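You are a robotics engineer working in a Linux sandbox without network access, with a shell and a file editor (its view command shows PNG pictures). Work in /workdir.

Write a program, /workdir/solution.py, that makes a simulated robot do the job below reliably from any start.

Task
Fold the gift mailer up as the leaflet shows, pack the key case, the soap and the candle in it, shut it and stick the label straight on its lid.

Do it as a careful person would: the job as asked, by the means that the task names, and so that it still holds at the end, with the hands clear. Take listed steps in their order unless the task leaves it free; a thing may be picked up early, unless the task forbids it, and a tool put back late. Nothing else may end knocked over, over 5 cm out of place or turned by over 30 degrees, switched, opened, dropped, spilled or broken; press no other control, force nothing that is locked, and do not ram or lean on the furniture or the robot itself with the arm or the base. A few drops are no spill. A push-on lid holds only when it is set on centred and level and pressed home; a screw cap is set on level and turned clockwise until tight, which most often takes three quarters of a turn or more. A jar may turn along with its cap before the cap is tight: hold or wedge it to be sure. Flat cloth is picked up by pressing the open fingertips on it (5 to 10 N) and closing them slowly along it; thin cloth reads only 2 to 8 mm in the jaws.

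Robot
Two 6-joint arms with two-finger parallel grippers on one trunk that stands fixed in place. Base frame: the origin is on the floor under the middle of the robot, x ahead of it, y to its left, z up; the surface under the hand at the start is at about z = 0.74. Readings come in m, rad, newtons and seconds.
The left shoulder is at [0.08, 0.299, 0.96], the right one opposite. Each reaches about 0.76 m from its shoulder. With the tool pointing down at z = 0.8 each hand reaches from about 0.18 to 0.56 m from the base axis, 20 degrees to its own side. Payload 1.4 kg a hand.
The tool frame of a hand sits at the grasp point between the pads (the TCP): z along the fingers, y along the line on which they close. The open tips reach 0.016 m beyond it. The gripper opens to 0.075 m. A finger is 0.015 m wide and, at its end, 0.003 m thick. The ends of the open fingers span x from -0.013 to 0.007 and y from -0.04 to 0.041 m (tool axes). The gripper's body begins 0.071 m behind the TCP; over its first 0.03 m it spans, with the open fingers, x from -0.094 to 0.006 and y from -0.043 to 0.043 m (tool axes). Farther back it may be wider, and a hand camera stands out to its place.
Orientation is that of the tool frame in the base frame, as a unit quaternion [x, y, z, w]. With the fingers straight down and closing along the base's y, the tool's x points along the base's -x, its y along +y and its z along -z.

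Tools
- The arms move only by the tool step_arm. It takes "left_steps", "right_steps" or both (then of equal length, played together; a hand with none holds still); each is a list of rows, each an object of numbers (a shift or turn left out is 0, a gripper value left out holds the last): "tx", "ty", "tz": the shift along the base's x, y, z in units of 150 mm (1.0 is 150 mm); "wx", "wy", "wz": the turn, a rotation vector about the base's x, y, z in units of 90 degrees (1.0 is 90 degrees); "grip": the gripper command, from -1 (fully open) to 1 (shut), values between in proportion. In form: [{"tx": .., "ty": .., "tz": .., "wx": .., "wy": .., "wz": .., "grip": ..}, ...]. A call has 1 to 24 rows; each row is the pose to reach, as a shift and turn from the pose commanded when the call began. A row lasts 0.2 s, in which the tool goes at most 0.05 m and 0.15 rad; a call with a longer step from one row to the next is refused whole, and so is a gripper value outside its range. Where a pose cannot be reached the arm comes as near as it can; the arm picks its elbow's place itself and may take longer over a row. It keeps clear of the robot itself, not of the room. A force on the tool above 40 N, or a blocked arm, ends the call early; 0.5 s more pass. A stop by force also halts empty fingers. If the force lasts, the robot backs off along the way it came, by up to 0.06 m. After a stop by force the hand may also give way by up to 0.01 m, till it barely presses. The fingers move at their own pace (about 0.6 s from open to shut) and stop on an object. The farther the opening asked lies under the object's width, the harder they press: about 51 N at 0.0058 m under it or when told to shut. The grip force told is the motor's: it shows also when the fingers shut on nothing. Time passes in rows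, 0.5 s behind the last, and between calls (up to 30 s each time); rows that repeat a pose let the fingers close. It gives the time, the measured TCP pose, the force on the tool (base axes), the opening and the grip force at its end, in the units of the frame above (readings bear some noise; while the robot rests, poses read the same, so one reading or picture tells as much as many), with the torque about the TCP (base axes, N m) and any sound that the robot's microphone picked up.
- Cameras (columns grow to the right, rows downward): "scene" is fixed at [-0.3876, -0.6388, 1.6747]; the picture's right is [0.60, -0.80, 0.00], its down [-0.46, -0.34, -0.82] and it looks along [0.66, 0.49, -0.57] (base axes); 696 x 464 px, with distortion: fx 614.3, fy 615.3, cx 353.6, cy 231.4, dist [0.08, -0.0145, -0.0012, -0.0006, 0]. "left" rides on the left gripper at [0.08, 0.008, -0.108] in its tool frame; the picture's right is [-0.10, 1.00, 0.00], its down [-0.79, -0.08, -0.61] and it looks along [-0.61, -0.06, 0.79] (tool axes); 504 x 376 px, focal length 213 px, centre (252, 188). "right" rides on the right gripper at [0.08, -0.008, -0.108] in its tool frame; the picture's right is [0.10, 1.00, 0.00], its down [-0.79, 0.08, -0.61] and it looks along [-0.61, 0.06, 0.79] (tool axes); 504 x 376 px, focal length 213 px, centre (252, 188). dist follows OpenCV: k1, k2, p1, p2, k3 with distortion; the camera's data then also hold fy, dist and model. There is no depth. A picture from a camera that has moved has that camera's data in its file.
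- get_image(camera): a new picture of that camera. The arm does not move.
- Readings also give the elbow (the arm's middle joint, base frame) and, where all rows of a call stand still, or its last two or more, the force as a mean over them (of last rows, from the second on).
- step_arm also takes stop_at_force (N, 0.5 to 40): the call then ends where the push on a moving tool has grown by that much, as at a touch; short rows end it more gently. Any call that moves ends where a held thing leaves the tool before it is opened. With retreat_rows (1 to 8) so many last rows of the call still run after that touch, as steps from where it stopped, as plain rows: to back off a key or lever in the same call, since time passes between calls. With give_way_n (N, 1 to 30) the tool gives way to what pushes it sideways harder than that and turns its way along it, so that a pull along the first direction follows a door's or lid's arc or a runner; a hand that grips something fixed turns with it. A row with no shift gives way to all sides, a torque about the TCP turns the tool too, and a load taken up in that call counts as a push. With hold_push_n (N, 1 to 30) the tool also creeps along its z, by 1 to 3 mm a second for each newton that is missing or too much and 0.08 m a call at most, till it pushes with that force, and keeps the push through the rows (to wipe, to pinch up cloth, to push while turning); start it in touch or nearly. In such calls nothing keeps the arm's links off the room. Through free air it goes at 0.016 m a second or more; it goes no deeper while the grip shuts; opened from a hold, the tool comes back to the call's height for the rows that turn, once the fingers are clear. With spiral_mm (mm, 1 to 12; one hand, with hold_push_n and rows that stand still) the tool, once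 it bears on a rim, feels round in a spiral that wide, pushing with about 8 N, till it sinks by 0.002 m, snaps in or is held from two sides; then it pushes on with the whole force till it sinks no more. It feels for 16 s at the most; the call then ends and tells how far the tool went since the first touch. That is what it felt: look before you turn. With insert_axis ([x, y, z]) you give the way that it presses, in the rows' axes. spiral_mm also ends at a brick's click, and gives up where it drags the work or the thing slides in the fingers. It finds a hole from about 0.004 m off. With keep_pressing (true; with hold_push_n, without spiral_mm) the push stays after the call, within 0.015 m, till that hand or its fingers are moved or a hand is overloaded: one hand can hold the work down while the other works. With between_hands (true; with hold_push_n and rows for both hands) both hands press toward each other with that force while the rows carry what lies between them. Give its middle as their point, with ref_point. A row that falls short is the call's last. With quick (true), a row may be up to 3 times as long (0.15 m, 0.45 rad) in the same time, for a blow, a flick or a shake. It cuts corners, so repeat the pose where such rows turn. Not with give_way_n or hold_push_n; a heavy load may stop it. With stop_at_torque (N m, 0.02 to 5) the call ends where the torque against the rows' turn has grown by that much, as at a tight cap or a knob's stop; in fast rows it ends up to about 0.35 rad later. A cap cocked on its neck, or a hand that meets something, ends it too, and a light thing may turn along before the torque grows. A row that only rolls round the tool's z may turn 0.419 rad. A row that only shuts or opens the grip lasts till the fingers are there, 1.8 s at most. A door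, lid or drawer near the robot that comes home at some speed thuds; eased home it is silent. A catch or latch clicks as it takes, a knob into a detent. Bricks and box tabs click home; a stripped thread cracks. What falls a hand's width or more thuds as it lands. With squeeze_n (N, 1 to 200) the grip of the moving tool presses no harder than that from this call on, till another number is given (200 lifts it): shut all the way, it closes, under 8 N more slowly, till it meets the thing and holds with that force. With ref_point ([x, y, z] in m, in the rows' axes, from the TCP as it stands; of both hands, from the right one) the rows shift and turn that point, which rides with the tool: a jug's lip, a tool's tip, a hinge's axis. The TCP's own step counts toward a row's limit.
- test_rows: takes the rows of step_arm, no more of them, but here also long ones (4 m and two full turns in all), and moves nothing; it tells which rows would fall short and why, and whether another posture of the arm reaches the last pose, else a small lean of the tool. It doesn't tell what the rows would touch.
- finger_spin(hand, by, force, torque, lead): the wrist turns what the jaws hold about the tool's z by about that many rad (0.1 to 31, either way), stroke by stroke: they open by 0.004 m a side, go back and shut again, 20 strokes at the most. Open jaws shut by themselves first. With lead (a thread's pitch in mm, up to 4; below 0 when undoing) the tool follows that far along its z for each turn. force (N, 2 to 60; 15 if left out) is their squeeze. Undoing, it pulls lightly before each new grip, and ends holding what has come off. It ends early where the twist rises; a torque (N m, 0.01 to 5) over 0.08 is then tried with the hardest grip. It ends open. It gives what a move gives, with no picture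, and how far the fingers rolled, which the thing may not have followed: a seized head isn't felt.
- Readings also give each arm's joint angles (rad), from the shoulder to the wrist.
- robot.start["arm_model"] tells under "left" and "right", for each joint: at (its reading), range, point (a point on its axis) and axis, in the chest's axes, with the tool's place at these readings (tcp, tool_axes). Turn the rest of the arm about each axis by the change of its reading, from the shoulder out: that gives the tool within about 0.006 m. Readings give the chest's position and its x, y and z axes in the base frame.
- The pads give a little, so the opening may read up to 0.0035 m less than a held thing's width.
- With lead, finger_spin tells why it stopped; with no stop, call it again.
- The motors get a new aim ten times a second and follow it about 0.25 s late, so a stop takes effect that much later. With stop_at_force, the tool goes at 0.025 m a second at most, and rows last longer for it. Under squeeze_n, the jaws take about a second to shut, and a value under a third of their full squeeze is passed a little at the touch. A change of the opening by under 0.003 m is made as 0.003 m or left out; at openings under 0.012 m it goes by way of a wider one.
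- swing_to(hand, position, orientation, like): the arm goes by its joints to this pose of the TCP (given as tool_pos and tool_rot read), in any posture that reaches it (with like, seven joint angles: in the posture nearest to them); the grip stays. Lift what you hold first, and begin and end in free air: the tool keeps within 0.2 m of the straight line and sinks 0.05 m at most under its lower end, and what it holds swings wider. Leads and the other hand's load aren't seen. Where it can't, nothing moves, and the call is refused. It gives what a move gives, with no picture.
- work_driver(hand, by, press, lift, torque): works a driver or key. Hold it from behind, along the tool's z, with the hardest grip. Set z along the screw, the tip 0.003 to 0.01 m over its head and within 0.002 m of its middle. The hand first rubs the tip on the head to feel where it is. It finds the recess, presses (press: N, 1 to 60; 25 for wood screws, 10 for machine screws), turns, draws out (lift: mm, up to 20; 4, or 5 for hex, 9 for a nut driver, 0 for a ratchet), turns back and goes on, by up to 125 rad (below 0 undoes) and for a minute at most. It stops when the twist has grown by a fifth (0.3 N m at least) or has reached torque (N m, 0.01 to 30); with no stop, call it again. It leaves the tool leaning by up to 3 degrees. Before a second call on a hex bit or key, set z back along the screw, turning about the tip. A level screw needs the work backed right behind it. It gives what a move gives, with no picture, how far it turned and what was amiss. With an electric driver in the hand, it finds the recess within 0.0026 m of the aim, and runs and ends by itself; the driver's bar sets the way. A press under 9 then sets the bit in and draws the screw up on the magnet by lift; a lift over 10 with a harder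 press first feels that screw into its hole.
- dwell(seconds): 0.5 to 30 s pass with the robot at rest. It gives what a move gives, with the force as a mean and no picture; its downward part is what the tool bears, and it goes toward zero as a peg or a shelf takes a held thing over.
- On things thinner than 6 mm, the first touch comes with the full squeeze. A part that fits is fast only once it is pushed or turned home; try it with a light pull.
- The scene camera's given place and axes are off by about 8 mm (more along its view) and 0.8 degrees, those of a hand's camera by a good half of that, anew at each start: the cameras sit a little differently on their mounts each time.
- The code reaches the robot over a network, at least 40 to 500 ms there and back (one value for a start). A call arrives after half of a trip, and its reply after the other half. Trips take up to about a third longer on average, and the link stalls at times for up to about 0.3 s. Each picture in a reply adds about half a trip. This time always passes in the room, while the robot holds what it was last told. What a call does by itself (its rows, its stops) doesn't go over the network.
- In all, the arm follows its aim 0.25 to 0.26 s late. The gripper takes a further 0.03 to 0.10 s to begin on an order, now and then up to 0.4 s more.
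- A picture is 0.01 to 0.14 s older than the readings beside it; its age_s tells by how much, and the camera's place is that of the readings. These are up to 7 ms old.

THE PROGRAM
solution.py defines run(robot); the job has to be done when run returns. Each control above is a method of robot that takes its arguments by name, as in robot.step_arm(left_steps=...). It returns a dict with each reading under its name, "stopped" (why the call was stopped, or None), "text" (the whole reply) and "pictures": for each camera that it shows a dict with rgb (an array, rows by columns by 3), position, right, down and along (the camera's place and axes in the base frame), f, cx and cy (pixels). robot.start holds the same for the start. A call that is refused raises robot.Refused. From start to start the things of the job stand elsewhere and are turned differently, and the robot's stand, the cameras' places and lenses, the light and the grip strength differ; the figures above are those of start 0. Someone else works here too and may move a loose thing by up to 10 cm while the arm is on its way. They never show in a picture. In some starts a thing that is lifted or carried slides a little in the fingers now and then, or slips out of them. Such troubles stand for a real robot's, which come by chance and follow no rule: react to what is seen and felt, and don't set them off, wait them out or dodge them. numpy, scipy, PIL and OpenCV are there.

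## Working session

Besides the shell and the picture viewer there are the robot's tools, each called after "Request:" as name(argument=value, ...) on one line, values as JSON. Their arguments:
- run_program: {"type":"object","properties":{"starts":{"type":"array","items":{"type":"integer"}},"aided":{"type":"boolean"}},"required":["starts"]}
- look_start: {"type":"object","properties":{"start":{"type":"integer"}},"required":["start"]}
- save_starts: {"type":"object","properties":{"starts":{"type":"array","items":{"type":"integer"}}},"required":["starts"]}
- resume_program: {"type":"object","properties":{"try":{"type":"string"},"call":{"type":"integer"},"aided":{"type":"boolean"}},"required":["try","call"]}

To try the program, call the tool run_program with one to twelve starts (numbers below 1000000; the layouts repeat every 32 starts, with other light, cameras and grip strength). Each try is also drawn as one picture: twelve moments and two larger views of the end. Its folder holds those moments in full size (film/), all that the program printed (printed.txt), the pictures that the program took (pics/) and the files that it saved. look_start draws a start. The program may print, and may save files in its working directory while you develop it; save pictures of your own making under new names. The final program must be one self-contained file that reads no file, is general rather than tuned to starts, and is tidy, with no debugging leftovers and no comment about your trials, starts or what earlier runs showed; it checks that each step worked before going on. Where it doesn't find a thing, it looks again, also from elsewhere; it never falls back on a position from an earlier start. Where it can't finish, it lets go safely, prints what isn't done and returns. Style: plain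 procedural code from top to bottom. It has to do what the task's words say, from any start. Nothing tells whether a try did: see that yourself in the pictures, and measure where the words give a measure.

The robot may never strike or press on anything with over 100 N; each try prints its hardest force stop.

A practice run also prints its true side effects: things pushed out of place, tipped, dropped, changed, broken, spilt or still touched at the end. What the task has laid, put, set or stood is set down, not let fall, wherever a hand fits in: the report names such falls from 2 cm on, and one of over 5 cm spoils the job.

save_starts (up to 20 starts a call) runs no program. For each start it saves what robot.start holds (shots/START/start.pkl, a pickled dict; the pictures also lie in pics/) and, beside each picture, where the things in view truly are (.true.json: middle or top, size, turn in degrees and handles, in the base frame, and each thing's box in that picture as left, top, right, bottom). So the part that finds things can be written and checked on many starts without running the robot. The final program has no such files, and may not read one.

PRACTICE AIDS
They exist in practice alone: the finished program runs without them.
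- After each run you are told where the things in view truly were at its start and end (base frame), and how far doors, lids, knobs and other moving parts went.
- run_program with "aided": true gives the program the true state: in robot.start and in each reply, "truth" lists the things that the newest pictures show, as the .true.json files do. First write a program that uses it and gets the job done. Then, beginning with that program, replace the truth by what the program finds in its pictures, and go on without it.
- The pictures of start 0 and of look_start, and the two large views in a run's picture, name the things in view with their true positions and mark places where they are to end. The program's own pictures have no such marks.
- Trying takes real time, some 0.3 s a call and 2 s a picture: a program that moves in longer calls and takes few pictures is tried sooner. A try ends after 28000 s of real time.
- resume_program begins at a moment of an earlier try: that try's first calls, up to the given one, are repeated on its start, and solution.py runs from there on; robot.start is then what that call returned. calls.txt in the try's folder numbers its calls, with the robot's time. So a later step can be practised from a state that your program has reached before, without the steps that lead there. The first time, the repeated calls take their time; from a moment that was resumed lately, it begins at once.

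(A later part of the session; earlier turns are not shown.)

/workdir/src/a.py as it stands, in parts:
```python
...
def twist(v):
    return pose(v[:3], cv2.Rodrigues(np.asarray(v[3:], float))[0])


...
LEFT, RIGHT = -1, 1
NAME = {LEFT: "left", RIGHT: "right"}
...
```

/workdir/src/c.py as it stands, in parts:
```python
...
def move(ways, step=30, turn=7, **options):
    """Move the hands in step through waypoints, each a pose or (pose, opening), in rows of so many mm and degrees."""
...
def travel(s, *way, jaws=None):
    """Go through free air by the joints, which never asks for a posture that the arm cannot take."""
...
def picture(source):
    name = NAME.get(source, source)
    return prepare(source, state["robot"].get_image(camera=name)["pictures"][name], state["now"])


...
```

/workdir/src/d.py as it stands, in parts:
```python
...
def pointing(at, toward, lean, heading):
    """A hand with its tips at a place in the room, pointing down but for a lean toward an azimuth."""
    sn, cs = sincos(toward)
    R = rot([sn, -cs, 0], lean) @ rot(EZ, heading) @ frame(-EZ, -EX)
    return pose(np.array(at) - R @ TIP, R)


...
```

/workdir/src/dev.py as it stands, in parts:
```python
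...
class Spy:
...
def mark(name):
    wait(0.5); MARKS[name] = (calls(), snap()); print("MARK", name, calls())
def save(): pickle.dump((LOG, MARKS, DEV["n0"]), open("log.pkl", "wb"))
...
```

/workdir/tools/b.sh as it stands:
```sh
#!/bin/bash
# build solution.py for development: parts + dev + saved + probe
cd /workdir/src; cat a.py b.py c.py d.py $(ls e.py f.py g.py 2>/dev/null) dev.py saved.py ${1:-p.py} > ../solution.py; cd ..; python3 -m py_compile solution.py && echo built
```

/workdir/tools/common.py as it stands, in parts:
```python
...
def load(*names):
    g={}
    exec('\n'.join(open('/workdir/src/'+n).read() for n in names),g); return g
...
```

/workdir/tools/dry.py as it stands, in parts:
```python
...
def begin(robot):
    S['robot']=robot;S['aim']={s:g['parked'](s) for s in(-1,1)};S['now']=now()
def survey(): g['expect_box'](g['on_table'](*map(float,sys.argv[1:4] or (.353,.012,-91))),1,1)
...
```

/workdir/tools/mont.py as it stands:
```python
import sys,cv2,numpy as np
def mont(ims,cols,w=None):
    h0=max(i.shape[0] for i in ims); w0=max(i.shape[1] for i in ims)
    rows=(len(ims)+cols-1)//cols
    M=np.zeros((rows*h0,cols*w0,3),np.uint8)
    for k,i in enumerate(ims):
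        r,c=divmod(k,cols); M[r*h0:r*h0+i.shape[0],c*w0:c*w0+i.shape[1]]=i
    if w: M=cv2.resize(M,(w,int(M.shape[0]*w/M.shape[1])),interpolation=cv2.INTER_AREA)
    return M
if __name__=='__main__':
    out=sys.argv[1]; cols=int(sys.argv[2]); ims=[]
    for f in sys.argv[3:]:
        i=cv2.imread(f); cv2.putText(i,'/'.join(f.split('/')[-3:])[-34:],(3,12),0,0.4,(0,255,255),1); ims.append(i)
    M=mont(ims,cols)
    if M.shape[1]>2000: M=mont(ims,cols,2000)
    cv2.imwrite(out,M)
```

```bash
cd /workdir && cat src/e.py src/f.py src/dev.py src/p.py; head -c 600 src/saved.py
```

```text
def shifted(T, x, y, z):
    """A pose moved by so many mm along the mailer's axes."""
    return pose(box()[:3, :3] @ (x, y, z) / 1000) @ T


def front_grip(s):
    return hand(s, (50, -51.5, 49), 0, 42, 0)


def expect_standing(s, mm=4, deg=2):
    """The mailer lies on the table, with its front wall in this hand."""
    expect_held(s, "front", state["grip"], mm, deg, True)


def inspect(s, *others):
    travel(s, away(s))
    return look("scene", s, *others)


def nudge_back_wall(s):
    """Push the standing lid forward from behind, so that the back wall comes to rest as upright as its crease lets it."""
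    def at(x, y, z):
        return box() @ hand(s, (x, y - bends()["lid"], z), -160, -33, -20)
    go(s, at(175, 45, 110), at(175, 110, 125), at(108, 110, 125), at(108, 75, 125))
    go(s, at(108, 48, 125), at(108, 68, 125), step=8)
    go(s, at(175, 65, 150))
    expect_bend("back", 86, 4)


def fold_ears(s, loose):
    """Push both ears of a side round until they lie on their walls, from where they spring back to a right angle."""
    B = box()

    def push(e, deg, r=35, up=0):
        sn, cs = sincos(deg)
        x, y, edge = 85 + r * cs + 3 * sn, e * (51.5 - r * sn + 3 * cs), (4, 0, 15)
        if e < 0:
            return B @ hand(s, (x, y, 37 + up), -160, *(np.interp(deg, (80, 150), v) for v in ((-36, -41), (-26, 7))), edge)
        # The back wall gives way: start low on its ear, and follow the wall as it leans back.
        at = x, y, np.interp(deg, (20, 80), (15, 35)) + up
        first, last = hand(s, at, -90, -4, -50, edge), hand(s, at, -160, -22, np.interp(deg, (100, 170), (-48, -53)), edge)
        wall = about((0, 51.5, 0), -EX, np.interp(deg, (60, 170), (2, 22 if loose else 7)))
        return B @ wall @ between(first, last, np.clip((deg - 20) / 80, 0, 1))
    for e, name in ((-1, NAME[s] + " front ear"), (1, NAME[s] + " back ear")):
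        travel(s, push(e, 5, 85, 45 if e < 0 else 25), jaws=0)
        go(s, push(e, -20, 72, 5), push(e, -32 - 8 * e, 52), *[push(e, deg) for deg in range(-20 - 10 * (e + 1), 181, 20)], step=10)
        ang(name, "front", "back"); brief(s, (4, 0, 15))  #D
        wait(2)
        go(s, *[push(e, deg) for deg in (150, 120, 100)], shifted(push(e, 100), 70 * s, 0, 15), step=15)
        ang(name, "front", "back"); print()  #D
        expect_bend(name, 92, 8)
    if loose:
        nudge_back_wall(s)
    expect_standing(-s)
    inspect(s)
    tell("ears")  #D


def press_top(s, middle):
    """Press the inner edge of a double wall's top down, which seats its tab fully and wedges the ears."""
    T = box() @ hand(s, (middle - 2, -5, 77), -90, 35)
    go(s, (raised(T, 12), 0), T)
    settle(s, T)
    feel_down(s, 18, 12)
    ang(NAME[s] + " top", "front", "back"); brief(s); print()  #D
    go(s, raised(T, 25))


def roll_side(s, loose):
    """Raise a side flap, roll it over the ears between the open fingers, pinch it and press its tab home."""
    B, H, word = box(), where(-s), NAME[s]

    def jaws(x, z, tilt, lean, gap, y=-2):
        return B @ hand(s, (x, y, z), -90, lean, -tilt, (1, -gap / 2, 16)), gap

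    def sw(): ang(word + " outer", word + " top", word + " inner", "back")  #D
    def lifted(z, front):
        return B @ offset(0, 0.45 * z, z) @ bend("front", front) @ state["grip"]
    rest = 50 if loose else 86
    move({s: [jaws(275, 170, 30, 15, 0), jaws(265, 85, 45, 15, 0, 35)], -s: [lifted(25, (rest + 80) / 2), lifted(110, rest)]})
    go(s, jaws(203, 82, 48, 15, 0, 35), step=20)
    move({s: [jaws(200, 45, 50, 22, 0, 5), jaws(184, 72, 50, 30, 0)], -s: [lifted(25, (rest + 80) / 2), raised(H, 4)]}, step=10, turn=3)
    settle(-s, raised(H, 4))
    feel_down(-s, 9)
    sw()  #D
    go(s, jaws(150, 92, 50, 30, 0), jaws(160, 60, 50, 32, 55), step=12)
    sw()  #D
    go(s, jaws(140, 50, 50, 35, 60), jaws(91, 50, 50, 35, 60), step=8)
    sw()  #D
    go(s, jaws(91, 48, 35, 40, 60), jaws(91, 48, 5, 40, 60), step=10, turn=4)
    sw()  #D
    state["heard"] = ""
    go(s, jaws(90, 42, 0, 42, 45, 5), jaws(90, 32, 0, 44, 40, 15), jaws(90, 28, 0, 45, 32, 22), step=5)
    sw()  #D
    go(s, *[jaws(90, 27, 0, 45, gap, 22) for gap in (28, 24, 20, 16, 13)], step=2)
    sw(); print(opening(s))  #D
    for squeeze in (6, 10, 16):
        go(s, jaws(85, 27, 0, 45, 0, 22), squeeze_n=squeeze)
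        middle = abs(1000 * apply(inv(B), tip(where(s)))[0])
        for z in range(22, 6, -3):
            go(s, jaws(85, z, 0, 45, 0, 22), step=2)
            sw()  #D
            if "click" in state["heard"] or force(s)[2] > 18:
                break
        if "click" in state["heard"]:
            break
    set_jaws(s, 28, squeeze_n=200)
    go(s, jaws(99, 30, 0, 45, 28, 22), jaws(99, 90, 0, 45, 28, 0))
    press_top(s, middle)
    if "click" not in state["heard"]:
        raise Trouble("no click")
    for part in ("outer", "top", "inner"):
        expect_bend(f"{word} {part}", 90, 4)
    expect_standing(-s)
    inspect(s)
    tell("rolled")  #D


def change_hands(s, B):
    """Take the front wall over with this hand, and move the mailer to B."""
    G = panel("front") @ inv(bend("front", 90)) @ front_grip(s)
    travel(s, backed(G, 110), jaws=30)
    go(s, backed(G, 40), G)
    settle(s, G)
    set_jaws(s, 0)
    print("front", opening(s))  #D
    in_jaws(s, "front")
    state["grip"] = holding(s, "front")
    set_jaws(-s, 30)
    go(-s, backed(aimed(-s), 70))
    travel(-s, parked(-s))
    slide(s, B)


def slide(s, B):
    H = B @ inv(box()) @ aimed(s)
    go(s, raised(aimed(s), 3), raised(H, 3), H, step=15, turn=4)
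    expect_standing(s)
    inspect(-s)
    tell("slid")  #D


# ---------------------------------------------------------------- shutting

def standing_lid():
    """The mailer's frame, tipped with the lid so that the lid stands upright in it."""
    return panel("lid") @ inv(panel_poses({"back": 90})["lid"])


def wing_jaws(s, L, x, y, gap):
    """The hand beside the lid, with the tip of its front finger at x, y."""
    return L @ hand(s, (x, y, 120), 180, -55, 0, (1, -gap / 2 - 1, 16)), gap


def fold_wing(s):
    """Push a wing forward and round with the front finger, then pinch it flat on the lid."""
    L = standing_lid()

    def push(deg, r=42):
        sn, cs = sincos(deg)
        return wing_jaws(s, L, 77.5 + r * cs + 4 * sn, 51.5 - r * sn + 4 * cs, 58)
    travel(s, wing_jaws(s, L, 175, 68, 58)[0], jaws=58)
    go(s, wing_jaws(s, L, 120, 68, 58))
    go(s, *map(push, range(0, 61, 20)), step=8)
    ang(NAME[s] + " wing", "lid", "back")  #D
    go(s, *map(push, range(80, 131, 25)), step=8)
    ang(NAME[s] + " wing", "lid", "back")  #D
    go(s, wing_jaws(s, L, 48, 43, 10), step=4)
    go(s, wing_jaws(s, L, 48, 48, 0), squeeze_n=25)
    ang(NAME[s] + " wing", "lid", "back"); print(opening(s))  #D


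def leave_wing(s):
    L = standing_lid()
    go(s, wing_jaws(s, L, 48, 20, 45), wing_jaws(s, L, 90, 5, 60), wing_jaws(s, L, 150, 20, 60), step=12, squeeze_n=200)
    expect_bend(NAME[s] + " wing", 100, 5)


def lid_point(lid, tuck, name, flat_y):
    """A place (mm) on the outside of the lid or its flap, half way along them, when they are bent so."""
    return 1000 * apply(panel_poses({"back": bends()["back"], "lid": lid, "tuck": tuck})[name], (0, flat_y / 1000, -0.001))


def shut_lid(s):
    """Bend the flap over with the front finger, take lid and flap between the fingertips and steer the flap in."""
    B = box()

    def vee(lid, tuck=116):
        front, pitch = lid_point(lid, tuck, "tuck", 265), max(0, 0.6 * (lid - 30))
        gap = 44 / sincos(lid - pitch)[1] if lid else 58
        return B @ about(front, EX, pitch) @ hand(s, front + (5, 0, 2), 0, 30, 0, (1, gap / 2, 16)), gap

    def press(lid):
        return B @ hand(s, lid_point(lid, 0, "lid", 175) + (5, 0, 2), 0, 30, 0, (1, -38, 16)), 75
    def sw(): ang("back", "lid", "tuck", "left wing", "right wing"); brief(s); print()  #D
    travel(s, shifted(vee(0, -20)[0], 130 * s, 0, 0), jaws=58)
    go(s, vee(0, -20))
    go(s, *[vee(0, tuck) for tuck in (0, 20, 40, 60, 80, 100, 116)], step=8)
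    sw()  #D
    leave_wing(-s)
    stop = B @ hand(-s, (35, 53, 25), -90, -8, -50, (6, 0, 16))
    travel(-s, shifted(stop, -110 * s, 25, 50), jaws=0)
    go(-s, shifted(stop, 0, 20, 0), stop)
    sw(); mark("vee")  #D
    for lid in (15, 30, 40, 48, 55, 62):
        go(s, vee(lid), step=6, turn=4)
        sw()  #D
        if lid in (40, 55): picture("scene")  #D
    for lid in (62, 72, 82, 92, 97):
        go(s, press(lid), step=5, turn=4)
        sw()  #D
    wait(5)
    go(s, raised(aimed(s), 60))
    sw()  #D
    go(-s, shifted(stop, 0, 20, 0), shifted(stop, -110 * s, 25, 50))

# ---- development only
import pickle, copy, base64, zlib, time as _time
LOG = []; DEV = {"tf": {}, "D": np.eye(4), "n0": 0}
np.set_printoptions(precision=1, suppress=True, linewidth=200)
TN = {"base": "", "front": " front wall", "back": " back wall", "lid": " lid", "tuck": " tuck flap"}
TC = {"base": (0, 0), "front": (0, -86), "back": (0, 86), "lid": (0, 170.3), "tuck": (0, 251)}
for _n, _s in (("left", -1), ("right", 1)):
    for _a, _b, _c in (("back ear", "back ear", (107.6, 84.6)), ("front ear", "front ear", (107.6, -84.6)), ("inner", "inner wall", (197.85, 0)), ("wing", "lid wing", (102.2, 170)), ("outer", "outer wall", (122.9, 0)), ("top", "wall top", (160.9, 0))):
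        TN[_n + " " + _a] = f" {_n} {_b}"; TC[_n + " " + _a] = (_c[0] * _s, _c[1])
def snap(): return copy.deepcopy(({k: v for k, v in state.items() if k not in ("robot", "now")}, belief, DEV))
class Spy:
    def __init__(self, robot): self.r = robot; self.start = robot.start; self.Refused = robot.Refused
    def __getattr__(self, name):
        def call(**k):
            r = getattr(self.r, name)(**k); LOG.append([name, dict(r), k.get("camera"), None])
            if r.get("stopped"): print("STOP", calls(), r["stopped"][:60])
            if "heard" in r["text"]: print("HEARD", calls(), r.get("heard"))
            if r.get("truth"): DEV["truth"] = r["truth"]; true_state()
            return r
        return call
def calls(): return DEV["n0"] + len(LOG)
_fit_box = fit_box
def fit_box(pic, start=None):
    before = snap(); share = _fit_box(pic, start)
    if LOG: LOG[-1][3] = (pic.get("fit"), share, before, pic.get("q"))
    if not share: print("NOFIT", calls())
    return share
MARKS = {}
def mark(name):
    wait(0.5); MARKS[name] = (calls(), snap()); print("MARK", name, calls())
def save(): pickle.dump((LOG, MARKS, DEV["n0"]), open("log.pkl", "wb"))
def restore(robot):
    n, (st, b, d) = pickle.loads(zlib.decompress(base64.b64decode(SAVED)))
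    state.update(st, robot=Spy(robot), now=robot.start); belief.update(b); DEV.update(d, n0=n)
def true_state():
    t = {k["name"]: k for k in DEV.get("truth", [])}; F = DEV["tf"]; seen = []
    for n in TN:
        k = t.get("gift mailer" + TN[n])
        if k and "now" in k: F[n] = k["now"]
        if k and (n == "base" or PANELS[n][0] in seen): seen.append(n)
    DEV["fresh"] = [n for n in TN if "gift mailer" + TN[n] in t]
    if len(seen) < 3: return None, F
    P = panel_poses(F)
    A = np.array([apply(P[n], [TC[n][0] / 1000, TC[n][1] / 1000, 0.0013]) for n in seen]); B = np.array([t["gift mailer" + TN[n]]["centre"] for n in seen])
    R = Rotation.align_vectors(B - B.mean(0), A - A.mean(0))[0].as_matrix()
    return DEV["D"] @ pose(B.mean(0) - R @ A.mean(0), R), F
def ab(n): return "".join(w[0] for w in n.split()) if " " in n else n[:2]
def tell(tag="", est=True):
    B, F = true_state(); b = bends()
    d = "?" if B is None else "%.0f %.0f %.0f|%.0f %.0f %.0f" % (*(untwist(inv(box()) @ B) * np.repeat([1000, 57.3], 3)),)
    print(tag, "[%s]" % d, " ".join("%s=%.0f%s" % (ab(n), v, "/%.0f" % b[n] if est and abs(b[n] - v) > 3 else "") for n, v in F.items() if n in DEV["fresh"] and (abs(v) > 2.5 or abs(b[n]) > 4)))
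def ang(*names):
    true_state(); print("<" + " ".join("%.0f" % DEV["tf"].get(n, 0) + "?" * (n not in DEV["fresh"]) for n in names) + ">", end=" ")
def brief(s, point=(1, 0, 16)):
    p = apply(inv(box()) @ where(s), np.array(point) * [1, s, 1] / 1000) * 1000
    print("(%.0f %.0f %.0f|%.0f %.0f %.0f)" % (*p, *(box()[:3, :3] @ force(s))), end=" ")
def align():
    DEV["D"] = np.eye(4); B = true_state()[0]
    if B is not None: DEV["D"] = on_table(box()[0, 3], box()[1, 3], yaw_of(box())) @ inv(on_table(B[0, 3], B[1, 3], yaw_of(B)))
def run(robot):
  try:
    restore(robot)
    slide(LEFT, on_table(0.38, 0, -90)); fold_wing(RIGHT); mark("wing1")
    set_jaws(LEFT, 30); go(LEFT, backed(aimed(LEFT), 90))
    fold_wing(LEFT); wait(8); picture("scene"); leave_wing(LEFT); mark("wing2")
    shut_lid(LEFT); wait(5); tell("shut"); travel(LEFT, away(LEFT)); picture("scene"); picture(LEFT); mark("shut"); tell("shut")
  finally: save()
SAVED = 'eJzsvHk0leH7NypDkWiSKIQkpIyRsq9NmUlkyFBkHpN5FgkhU5JkyJApGszzvpRSSArRpJJUQiXJFHV6f+/v9l3n7ayz3j/OWev8cZ4/Gnfd936e67mGz3CHMV4Mbqf7r0u7NSRFJI7ByulEyt9faP35e8VxuvmccA/YZWlz0tNu1wkfV28nK09Pq4CUuFWWnnY2J928vD19bLxTLqTEMf3XJ1PiVrjZ/s+PXEjRpotMObDMOuVsyuEUEe1l2ozajFEpjsvjmGy9A9zt/sc/orffkxIT/T//niFumWKKrq7ufy38Xz9o03mnWMccCJt9OZYfsyWruQIYTDYOfKPm0NbIKDyuocrmVcnPtjylIvcutYz1I9TDVfbx+4OqqBvn2HQVx4ebKRlG2aU36qj+gsd0tq/+0Ox+eiDI7VExdWExp3Qv60gz3cnTjK2Jn6l0/7fXBDXl7za0lzkyOTL/j2/kuPL//H3W/d1hdvxKxvnkb82zjvofngvnNV+ZPtm6TO8eNS84eO+KjOdU8WZFr4UK1+aMZLO4FZbfqENSF9MmoZ3qs74Qk0Pbmku5zcanuu41J5p19Nf2t1H
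```

```bash
cd /workdir && cat tools/layouts.py tools/common.py tools/pics.py tools/m.sh tools/ck.py tools/dry.py; ls shots/9 shots/9/*; python3 - <<'E'
import json,glob
f=glob.glob('shots/9/**/*scene*.true.json',recursive=True)[0]
t=json.load(open(f))
t=t if isinstance(t,list) else t.get('things',t)
for k in t:
    if 'mailer ' not in k['name']: print(k)
E
```

```text
import sys; sys.path.insert(0,'/workdir/tools')
from common import *
g=load('kin.py','calib.py');ims=[]
def rect(t,c=None):
    a=np.radians(t['yaw']);R=np.array([[np.cos(a),-np.sin(a)],[np.sin(a),np.cos(a)]]);s=np.array(t['size'][:2])/2
    return np.array(t.get('centre'))[:2]+(np.array([(1,1),(-1,1),(-1,-1),(1,-1)])*s)@R.T
for s in range(32):
    th={}
    for f in glob.glob(f'/workdir/shots/{s}/pics/*.true.json'):
        for t in json.load(open(f))['things']: th[t['name']]=t
    M=true_flat(th.values());im=np.full((200,280,3),255,'u1');U=lambda p:np.round(np.c_[140-(p[:,1]-0.03)*250,200-p[:,0]*250]).astype(np.int32)
    cv2.fillPoly(im,[U(g['BLANK']@M[:2,:2].T+M[:2,3])],(170,170,60))
    for n,c in(('key case',(0,0,160)),('soap',(0,180,0)),('candle',(0,180,220)),('label',(90,90,90))):
        if n in th: cv2.fillPoly(im,[U(rect(th[n]))],c)
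    for y in(.3,-.3): cv2.circle(im,tuple(map(int,U(np.array([[.06,y]]))[0])),int(.49*250),(200,200,200))
    cv2.line(im,(0,150),(280,150),(0,0,255));cv2.rectangle(im,(0,0),(279,199),(0,0,0))
    cv2.putText(im,f'{s}: {M[0,3]:.2f} {M[1,3]:.2f} {np.degrees(np.arctan2(M[1,0],M[0,0])):.0f}',(3,14),0,0.5,(0,0,0));ims.append(im)
cv2.imwrite('/workdir/tmp/m.png',mont(ims,6))
import sys,pickle,json,glob,os
sys.path.insert(0,'/workdir/tools')
from mont import mont
def load(*names):
    g={}
    exec('\n'.join(open('/workdir/src/'+n).read() for n in names),g); return g
import numpy as np
np.set_printoptions(precision=2,suppress=True,linewidth=170)
CEN={'':(0,0),' inside':(0,4),' back wall':(0,86),' front wall':(0,-86),' lid':(0,170.3),' tuck flap':(0,251)}
for s,n in((-1,' left'),(1,' right')):
    CEN.update({n+' back ear':(107.6*s,84.6),n+' front ear':(107.6*s,-84.6),n+' inner wall':(197.85*s,0),n+' lid wing':(102.2*s,170),n+' outer wall':(122.9*s,0),n+' wall top':(160.9*s,0)})
def true_flat(things):
    A=[];B=[]
    for t in things:
        k=t['name'][11:]
        if t['name'].startswith('gift mailer') and k in CEN: A.append(np.array(CEN[k])/1000);B.append(t.get('centre',t.get('top'))[:2])
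    A=np.array(A);B=np.array(B);a=A-A.mean(0);b=B-B.mean(0)
    y=np.arctan2((a[:,0]*b[:,1]-a[:,1]*b[:,0]).sum(),(a*b).sum())
    R=np.array([[np.cos(y),-np.sin(y),0],[np.sin(y),np.cos(y),0],[0,0,1]]);M=np.eye(4);M[:3,:3]=R;M[:2,3]=B.mean(0)-R[:2,:2]@A.mean(0);M[2,3]=0.74
    return M
def start_truth(s): return json.load(open(f'/workdir/shots/{s}/pics/000_scene.true.json'))['things']
import cv2
def scatter(x,y,c=None,w=270,h=140,line=False,title=''):
    im=np.full((h,w,3),255,'u1');x=np.array(x,float);y=np.array(y,float)
    x0,x1,y0,y1=x.min(),x.max()+1e-9,y.min(),y.max()+1e-9
    X=lambda v:int(40+(v-x0)/(x1-x0)*(w-48));Y=lambda v:int(h-16-(v-y0)/(y1-y0)*(h-24))
    if x0<0<x1: cv2.line(im,(X(0),0),(X(0),h),(200,200,200))
    if y0<0<y1: cv2.line(im,(0,Y(0)),(w,Y(0)),(200,200,200))
    col={'r':(0,0,255),'b':(255,0,0),'g':(0,160,0),'k':(0,0,0)}
    for i in range(len(x)): cv2.circle(im,(X(x[i]),Y(y[i])),2,col[c[i]] if c else (0,0,0),-1)
    for t,p in((f'{y1:.2f}',(0,12)),(f'{y0:.2f}',(0,h-16)),(f'{x0:.2f}',(36,h-3)),(f'{x1:.2f}',(w-40,h-3)),(title,(w//2-30,h-3))): cv2.putText(im,t,p,0,0.35,(0,0,0))
    cv2.rectangle(im,(0,0),(w-1,h-1),(128,128,128));return im
import sys,pickle,cv2,glob
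sys.path.insert(0,'/workdir/tools')
from mont import mont
# usage: pics.py RUN cols scale [crop x0,y0,x1,y1|-] idx...   (idx into the run's pictures, or cN = call number; none = all)
L,M,n0=pickle.load(open(glob.glob(f'/workdir/runs/{sys.argv[1]}*')[0]+'/log.pkl','rb'));cols=int(sys.argv[2]);sc=float(sys.argv[3]);crop=sys.argv[4]
ims=[];by={}
for i,e in enumerate(L):
    if e[0]=='get_image':
        im=cv2.convertScaleAbs(e[1]['pictures'][e[2]]['rgb'][...,::-1],alpha=1.3).copy();x0=y0=0
        if crop!='-': x0,y0,x1,y1=map(int,crop.split(','));im=im[y0:y1,x0:x1]
        elif e[2]=='scene' and len([k for k in L if k[2] in('left','right')]): x0,y0=96,44;im=im[44:420,96:600]
        im=cv2.resize(im,None,fx=sc,fy=sc,interpolation=cv2.INTER_CUBIC if sc>1 else cv2.INTER_AREA)
        if e[3] and e[3][0]:
            for p,f,fr in zip(*e[3][0][:3]): cv2.circle(im,(int((p[0]-x0+.5)*8*sc-4),int((p[1]-y0+.5)*8*sc-4)),6,(0,255,0) if f else (0,0,255) if fr else (255,0,255),-1,cv2.LINE_AA,3)
        cv2.putText(im,f'{len(ims)}:{n0+i+1} {e[2][0]}'+(' %.2f'%e[3][1] if e[3] else ''),(3,12),0,0.45,(0,255,255),1);by['c%d'%(n0+i+1)]=im;ims.append(im)
print(len(ims),'pictures')
if sys.argv[5:]: ims=[by[k] if k[0]=='c' else ims[int(k)] for k in sys.argv[5:]]
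cv2.imwrite('/workdir/tmp/m.png',mont(ims,cols))
#!/bin/bash
# montage of the last run's pictures: m.sh cols scale [idx...]
cd /workdir; r=$(ls runs | tail -1); c=$1; s=$2; shift 2; python3 tools/pics.py $r $c $s - "$@"
import sys,pickle,base64,zlib,glob
run=glob.glob(f'/workdir/runs/{sys.argv[1]}*')[0];L,M,_=pickle.load(open(run+'/log.pkl','rb'))
open('/workdir/src/saved.py','w').write('SAVED = %r\n'%base64.b64encode(zlib.compress(pickle.dumps(M[sys.argv[2]]))).decode());print(run.split('/')[-1],'call',M[sys.argv[2]][0])
import sys; sys.path.insert(0,'/workdir/tools')
import body, numpy as np, inspect, io, contextlib, pickle
from scipy.spatial.transform import Rotation as Rot
g={};exec(compile(open('/workdir/solution.py').read(),'solution.py','exec'),g);S=g['state'];out=[]
def now():
    r={'stopped':None,'text':'','truth':[],'time':0}
    for s,T in S['aim'].items():
        h=g['NAME'][s];r.update({h+'_tool_pos':T[:3,3],h+'_tool_rot':Rot.from_matrix(T[:3,:3]).as_quat(),h+'_opening':max(S['jaws'][s]/1000,0.002),h+'_wrist_force':np.zeros(3)})
    return r
def line(): return [f.lineno for f in inspect.stack() if f.filename=='solution.py' and f.function not in('play','move','go','travel','set_jaws','settle','feel_down')][0]
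def play(paths,**o):
    S['heard']+='click'
    for s,p in paths.items():
        sl=[body.slack(s,T) for T,_ in p];k=int(np.argmin(sl))
        if sl[k]<0.08: out.append(f'line {line()} {s} slack {sl[k]:.2f} row {k+1}/{len(p)} {body.reach(s,p[k][0])}')
        for A,B in zip([S['aim'][s]]+[k[0] for k in p],[k[0] for k in p]):
            d,a=g['distance'](A,B)
            if d>0.05 or a>0.15: out.append(f'line {line()} LONG ROW {d:.3f} {a:.2f}');break
    n=len(next(iter(paths.values())));best=(999,)
    for i in sorted({*range(0,n,3),n-1}):
        T={s:paths[s][i] if s in paths else (S['aim'][s],S['jaws'][s]) for s in(-1,1)}
        if np.linalg.norm(T[-1][0][:3,3]-T[1][0][:3,3])<0.33: best=min(best,body.vs_hand(*[body.cloud(s,g['true_tool'](s,g['inverse'](s,T[s][0])),round(T[s][1]/1000,2)) for s in T]))
    if best[0]<25: out.append(f'line {line()} hands {best}')
    for s,p in paths.items(): S['aim'][s],S['jaws'][s]=p[-1]
    S['now']=now()
class R:
    start=None;Refused=None
    def dwell(s,**k): return now()
    def swing_to(s,**k): return now()
g.update(play=play,Spy=lambda r:r)
for n in 'picture fit_box fit_blank save look tell ang brief align'.split(): g[n]=lambda *a,**k:True
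r0=g['restore']
def restore(robot): r0(robot); S['now']=now()
def begin(robot):
    S['robot']=robot;S['aim']={s:g['parked'](s) for s in(-1,1)};S['now']=now()
def survey(): g['expect_box'](g['on_table'](*map(float,sys.argv[1:4] or (.353,.012,-91))),1,1)
g.update(restore=restore,begin=begin,survey=survey)
try:
    with contextlib.redirect_stdout(io.StringIO()): g['run'](R())
except Exception as e:
    import traceback;out.append('line %s %r'%([f.lineno for f in traceback.extract_tb(e.__traceback__) if f.filename=='solution.py' and f.name not in('play','move','go','travel','command_for','<listcomp>')][-1],e))
src=open('/workdir/solution.py').read().split('\n')
for o in out: print(o,'   |',src[int(o.split()[1])-1].strip()[:90])
print('dry done')
shots/9/start.pkl

shots/9:
pics
start.pkl

shots/9/pics:
000_left.json
000_left.png
000_left.true.json
000_right.json
000_right.png
000_right.true.json
000_scene.json
000_scene.png
000_scene.true.json
{'name': 'gift mailer', 'centre': [0.353, 0.012, 0.741], 'size': [0.176, 0.103, 0.003], 'yaw': -91.0, 'tilt': 0, 'foot_top_z': [0.74, 0.743], 'box': [281, 211, 342, 275]}
{'name': 'key case', 'centre': [0.653, 0.314, 0.748], 'size': [0.085, 0.048, 0.017], 'yaw': 112.0, 'tilt': 0, 'foot_top_z': [0.74, 0.757], 'box': [343, 124, 372, 146]}
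{'name': 'soap', 'centre': [0.425, 0.365, 0.748], 'size': [0.075, 0.046, 0.017], 'yaw': 13.0, 'tilt': 0, 'foot_top_z': [0.74, 0.757], 'box': [273, 136, 300, 158]}
{'name': 'candle', 'centre': [0.485, 0.252, 0.749], 'size': [0.054, 0.054, 0.018], 'yaw': -59.0, 'tilt': 0, 'foot_top_z': [0.74, 0.758], 'box': [309, 157, 327, 173]}
{'name': 'label', 'centre': [0.29, -0.354, 0.815], 'size': [0.06, 0.09, 0.0], 'yaw': -105.0, 'tilt': 0, 'foot_top_z': [0.814, 0.816], 'box': [327, 355, 367, 389]}
{'name': 'label feeder', 'centre': [0.327, -0.364, 0.777], 'size': [0.12, 0.118, 0.075], 'yaw': -105.0, 'tilt': 0, 'foot_top_z': [0.74, 0.815], 'box': [337, 344, 379, 407]}
```

```bash
cd /workdir && cat tools/body.py; cat tools/tr.py; cat tools/opt.py | head -60
```

```text
import sys; sys.path.insert(0,'/workdir/tools')
from common import *
from scipy.spatial import ConvexHull, cKDTree
G=load('a.py','b.py','c.py'); globals().update({k:v for k,v in G.items() if not k.startswith('__')}); ik=inverse
def boxp(x,y,z): return np.array([(a,b,c) for a in x for b in y for c in z],float)
def cyl(a,b,r,n=12):
    a,b=np.array(a,float),np.array(b,float);d=(b-a)/np.linalg.norm(b-a);u=np.cross(d,[.3,.5,.8]);u/=np.linalg.norm(u);v=np.cross(d,u)
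    return np.array([p+r*(np.cos(t)*u+np.sin(t)*v) for p in(a,b) for t in np.arange(n)*2*np.pi/n])
def hand_parts(opening):
    o=opening*500;P={}
    sec=[(16,-5,6,2.5,2.5),(3.5,-19,7,3,4),(-18,-36,6.5,4,10),(-32,-60,6,5,16),(-42,-94,6,6,19),(-58,-94,6,8,22)]
    for s in(1,-1):
        for i,(a,b) in enumerate(zip(sec,sec[1:])):
            P[f'finger{s}_{i}']=np.array([p for z,x0,x1,t0,t1 in(a,b) for p in((x0,s*o,z),(x1,s*o,z),(x0,s*(o+t0),z),(x1,s*(o+t1),z))])
    P['rail']=boxp((-94,6),(-43,43),(-58,-90));P['motor']=cyl((-44,0,-90),(-44,0,-145),29)
    P['wrist']=cyl((-44,0,-145),(-44,0,-195),30)
    P['stalk']=cyl((-20,0,-120),(85,0,-121),6);P['camera']=boxp((76,100),(-16,16),(-104,-130))
    return {k:v/1000 for k,v in P.items()}
def arm_parts(hand,T,opening):
    P={k:apply(T,v) for k,v in hand_parts(opening).items()}
    q=ik(hand,T)
    if q is not None:
        _,J,A=forward(hand,q);w=apply(T,[-0.044,0,-0.1663])
        a5=A[4]*-hand;P['j5']=cyl(w+a5*0.03,w+a5*0.09,0.033);P['j4']=cyl(J[3]-A[3]*0.035,J[3]+A[3]*0.035,0.032);P['l4']=cyl(J[3],w+a5*0.05,0.024)
        up=np.cross(J[3]-J[2],A[3]);P['fore']=cyl(J[2]+(J[3]-J[2])*0.2+0.045*up/np.linalg.norm(up),J[3],0.03);P['upper']=cyl(J[1],J[2],0.034)
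    return P
def draw(im,p,C,parts,col=(0,255,255),sc=1):
    for v in parts.values():
        if (apply(inv(C),v)[:,2]<0.02).any(): continue
        uv=G['project'](p,C,v)*sc+(sc-1)/2
        cv2.polylines(im,[cv2.convexHull((uv*8).astype(np.int32))],True,col,1,cv2.LINE_AA,3)
def surface(v,step):
    H=ConvexHull(v,qhull_options='QJ');out=[]
    for a,b,c in v[H.simplices]:
        n=int(max(np.linalg.norm(b-a),np.linalg.norm(c-a))/step)+1
        i,j=np.meshgrid(np.arange(n+1),np.arange(n+1));k=i+j<=n
        out.append(a+np.outer(i[k]/n,b-a)+np.outer(j[k]/n,c-a))
    out=np.vstack(out);return out[np.unique(np.round(out/step*1.3).astype(int),axis=0,return_index=True)[1]]
_c={};TILT=[np.eye(4)]
def cloud(hand,T,opening):
    key=round(opening,3)
    if key not in _c:
        _c[key]={}
        for k,v in hand_parts(opening).items():
            n={'finger1':'f+','finger-1':'f-'}.get(k.split('_')[0],k)
            if k.endswith('_0'): n='tip'+n[1]
            _c[key][n]=np.vstack([_c[key].get(n,np.zeros((0,3))),surface(v,0.0015 if k.endswith('_0') else 0.003 if n[0]=='f' else 0.006)])
    out={k:apply(T,v) for k,v in _c[key].items()}
    for k,v in arm_parts(hand,T,opening).items():
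        if k in('j5','j4','l4','fore'):
            a,b=v[:12],v[12:];out[k]=np.vstack([a+(b-a)*t for t in np.linspace(0,1,int(np.linalg.norm(b[0]-a[0])/0.01)+2)]+[a*0.5+a.mean(0)*0.5,b*0.5+b.mean(0)*0.5])
    return out
def poly_dist(xy,poly):
    a=np.array(poly)/1000;d=np.roll(a,-1,0)-a;r=xy[:,None]-a
    t=np.clip((r*d).sum(2)/(d*d).sum(1),0,1);D=np.linalg.norm(r-t[...,None]*d,axis=2).min(1)
    return np.where((d[:,0]*r[...,1]-d[:,1]*r[...,0]>=0).all(1),0,D)
def vs_box(cl,folds,limit=8):
    B=box();out={}
    names=np.concatenate([[k]*len(v) for k,v in cl.items()]);pts=np.vstack(list(cl.values()))
    for n,T in G['panel_poses'](folds).items():
        v=apply(inv(B@T),pts);k=np.abs(v[:,2]-0.0014)<limit/1000+0.002
        if not k.any(): continue
        d=np.hypot(poly_dist(v[k,:2],G['PANELS'][n][2]),np.maximum(0,np.abs(v[k,2]-0.0014)-0.0013))*1000
        for part in set(names[k][d<limit]): out[f'{part}/{n}']=round(float(d[names[k]==part].min()),0)
    for k,v in cl.items():
        z=(v[:,2].min()-0.74)*1000
        if z<limit and not k.startswith('tip') and not(k[0]=='f' and k[1] in'+-' and z>2): out[k+'/table']=round(z)
    return out
def vs_hand(a,b):
    nb=np.concatenate([[k]*len(v) for k,v in b.items()]);t=cKDTree(np.vstack(list(b.values())));best=(999,'')
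    for k,v in a.items():
        d,i=t.query(v,distance_upper_bound=0.08)
        if d.min()*1000<best[0]: best=(round(d.min()*1000),k+'/'+nb[i[d.argmin()]])
    return best
def reach(hand,T):
    q=ik(hand,T)
    if q is None: return 'UNREACH'
    m=np.minimum(q-G['Q_LOW'],G['Q_HIGH']-q);w=apply(T,[-0.044,0,-0.1663])
    return ('' if m.min()>0.12 else f'J{m.argmin()+1}:{m.min():.2f} ')+('' if q[2]>0.45 else f'straight{q[2]:.2f} ')+('' if w[0]>0.215 else f'wrist x={w[0]:.3f}')
def setbox(B): belief['x'][:48]=0; expect_box(B,1,1,False)
def rep(tag,folds,*hs,limit=6):
    cl=[cloud(s,T,o/1000) for s,T,o in hs];out=f'{tag}:'
    for (s,T,o),c in zip(hs,cl): out+=f' {NAME[s][0].upper()}[{reach(s,T)} '+' '.join(f'{k}={d:.0f}' for k,d in sorted(vs_box(c,folds,limit).items()))+']'
    if len(cl)==2: out+=' gap %s %s'%vs_hand(*cl)
    print(out)
def sk(folds,*hs,views=((0,-89),(-90,0),(180,0)),S=1.1,w=520,h=400,c=None):
    B=box();ims=[];c=B[:3,3]+[0,0,0.1] if c is None else c
    for az,el in views:
        f=np.array([np.cos(np.radians(el))*np.cos(np.radians(az)),np.cos(np.radians(el))*np.sin(np.radians(az)),np.sin(np.radians(el))]);r=unit(np.cross(f,[0,0,1]));d=np.cross(f,r)
        U=lambda v:(np.c_[(v-c)@r,(v-c)@d]*1000*S+[w/2,h/2]);items=[]
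        for n,T in panel_poses(folds).items():
            v=apply(B@T,np.c_[np.array(PANELS[n][2])/1000,np.full(len(PANELS[n][2]),0.0014)]);items.append((v,(190,190,90)))
        for s,T,o in hs: items+=[(k,(150,150,255) if s<0 else (150,230,150)) for k in arm_parts(s,T,o/1000).values()]
        im=np.full((h,w,3),255,'u1')
        if el==0: y=int(U(np.array([[0,0,.74]]))[0,1]);cv2.line(im,(0,y),(w,y),(0,120,200))
        for v,col in sorted(items,key=lambda k:-(k[0]@f).mean()):
            H=cv2.convexHull((U(v)*8).astype(np.int32));o=im.copy();cv2.fillPoly(o,[H],col,cv2.LINE_AA,3);im=cv2.addWeighted(o,.6,im,.4,0);cv2.polylines(im,[H],True,(60,60,60),1,cv2.LINE_AA,3)
        ims.append(im)
    return ims
def lowest(s,T,o=0): return min(v[:,2].min() for k,v in arm_parts(s,T,o/1000).items())*1000-740
# tr.py RUN mark from to panel... : true panel centres and tips in the frame of the box believed at that mark
import sys; sys.path.insert(0,'/workdir/tools')
from common import *
g=load('a.py','b.py','c.py','d.py','dev.py');np.set_printoptions(precision=0);globals().update({k:v for k,v in g.items() if not k.startswith('__')})
L,M,n0=pickle.load(open(glob.glob(f'/workdir/runs/{sys.argv[1]}*')[0]+'/log.pkl','rb'))
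st,b,d=M[sys.argv[2]][1];belief.update(b);B=box();by={ab(n) if n!='base' else 'B':n for n in TN};by['lid']='lid';by['li']='left inner'
for i in range(int(sys.argv[3]),int(sys.argv[4])+1):
    r=L[i-1-n0][1];state['now']=r;t={k['name']:k for k in r.get('truth',[])};o=''
    for a in sys.argv[5:]:
        k=t.get('gift mailer'+TN[by[a]]) if a in by else next((v for n,v in t.items() if n.startswith(a)),None)
        o+=f' {a}:'+(str(1000*apply(inv(B)@d['D'],k['centre']))+str(k.get('now','')) if k else '?')
    print(i,L[i-1-n0][0][:4],o,*[f"{NAME[s][0].upper()}{1000*apply(inv(B),tip(where(s)))}" for s in NAME if NAME[s]+'_tool_pos' in r])
import numpy as np
def cem(f,x0,sd,n=60,it=40,seed=0):
    rng=np.random.default_rng(seed);m=np.array(x0,float);C=np.diag(np.square(sd));best=(f(m),m)
    for k in range(it):
        X=rng.multivariate_normal(m,C,n);v=np.array([f(x) for x in X]);i=np.argsort(-v)[:n//5]
        if v[i[0]]>best[0]: best=(v[i[0]],X[i[0]])
        D=X[i]-m;C=0.7*C+0.3*D.T@D/len(i);m=X[i].mean(0)
    return best
```

```bash
cd /workdir && ls runs/005_start8/pics runs/005_start8; python3 - <<'E'
import sys; sys.path.insert(0,'tools')
from common import *
ims=[cv2.convertScaleAbs(cv2.imread(f'shots/{s}/pics/000_scene.png'),alpha=1.3)[20:440,150:600] for s in (0,3,9,14,21,30)]
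cv2.imwrite('tmp/m.png',mont(ims,3))
E
```

```text
runs/005_start8:
calls.txt
film
film.png
log.pkl
pics
printed.txt
solution.py

runs/005_start8/pics:
000_left.json
000_left.png
000_right.json
000_right.png
000_scene.json
000_scene.png
003_left.json
003_left.png
006_left.json
006_left.png
008_left.json
008_left.png
010_left.json
010_left.png
012_left.json
012_left.png
015_left.json
015_left.png
017_left.json
017_left.png
019_left.json
019_left.png
```

View /workdir/tmp/m.png

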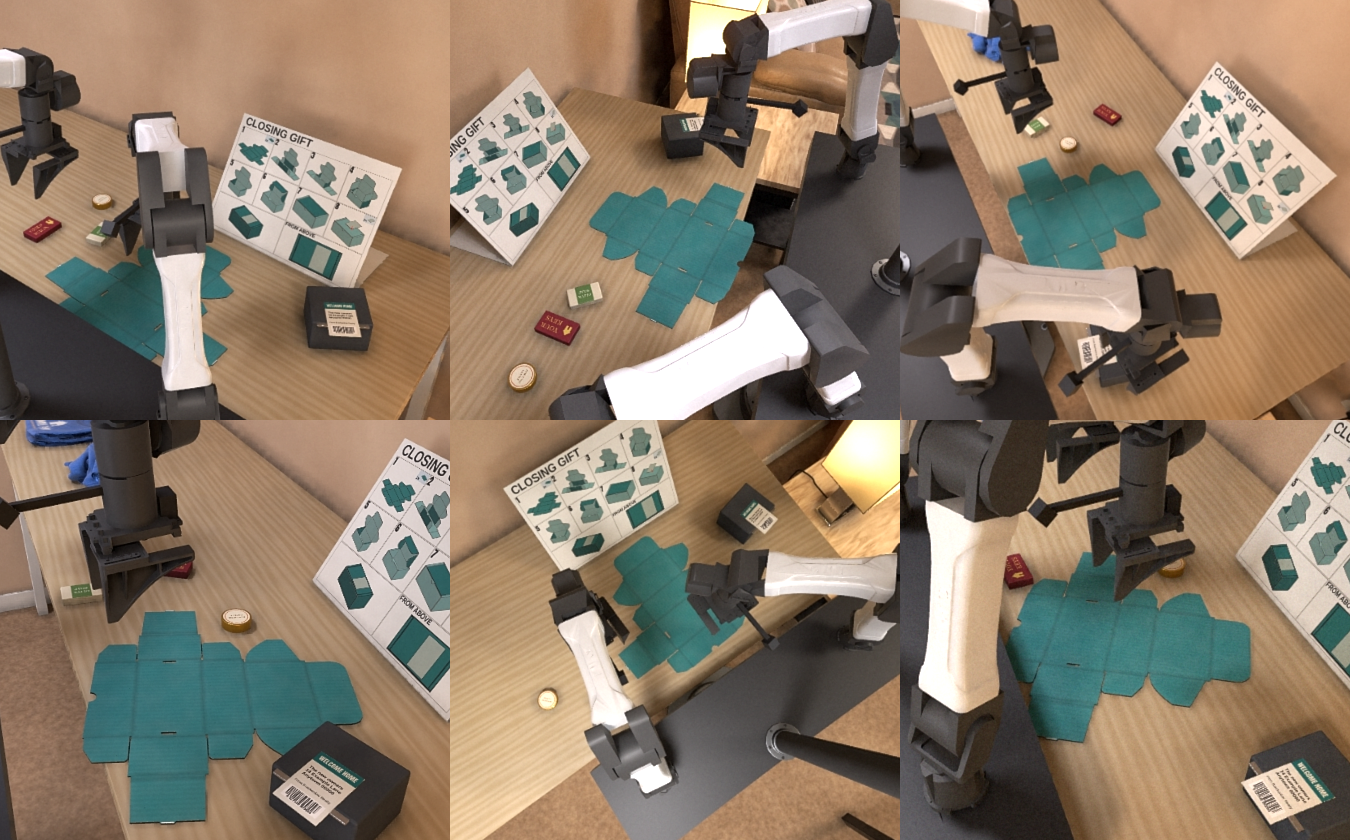

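```bash
cd /workdir && cat > src/p.py <<'E'
def run(robot):
  try:
    begin(Spy(robot)); survey(); mark("survey")
    move({s: [pointing((0.30, -0.33 * s, 0.97), 0, 0, 0)] for s in NAME})
    picture(LEFT); picture(RIGHT)
    move({s: [pointing((0.42, -0.33 * s, 0.90), 0, 0, 0)] for s in NAME})
    picture(LEFT); picture(RIGHT)
    travel(RIGHT, pointing((0.55, -0.12, 0.92), 0, 0, 0) @ twist([0, 0, 0, 0, -0.5, 0]))
    picture(RIGHT)
  finally: save()
E
tools/b.sh && python3 tools/dry.py; python3 - <<'E'
import json,glob
t=json.load(open('/workdir/shots/9/pics/000_scene.true.json'))
print([k for k in t['things'] if 'inside' in k['name']], [k for k in t if k!='things'])
for s in range(32):
    th={}
    for f in glob.glob(f'/workdir/shots/{s}/pics/*.true.json'):
        for t in json.load(open(f))['things']: th[t['name']]=t
    if s==0: print([n for n in th if 'mailer' not in n])
E
```

```text
built
dry done
[{'name': 'gift mailer inside', 'top': [0.357, 0.012, 0.743], 'size': [0.132, 0.076], 'yaw': -91.0}] ['time_s']
['key case', 'soap', 'candle', 'label']
```

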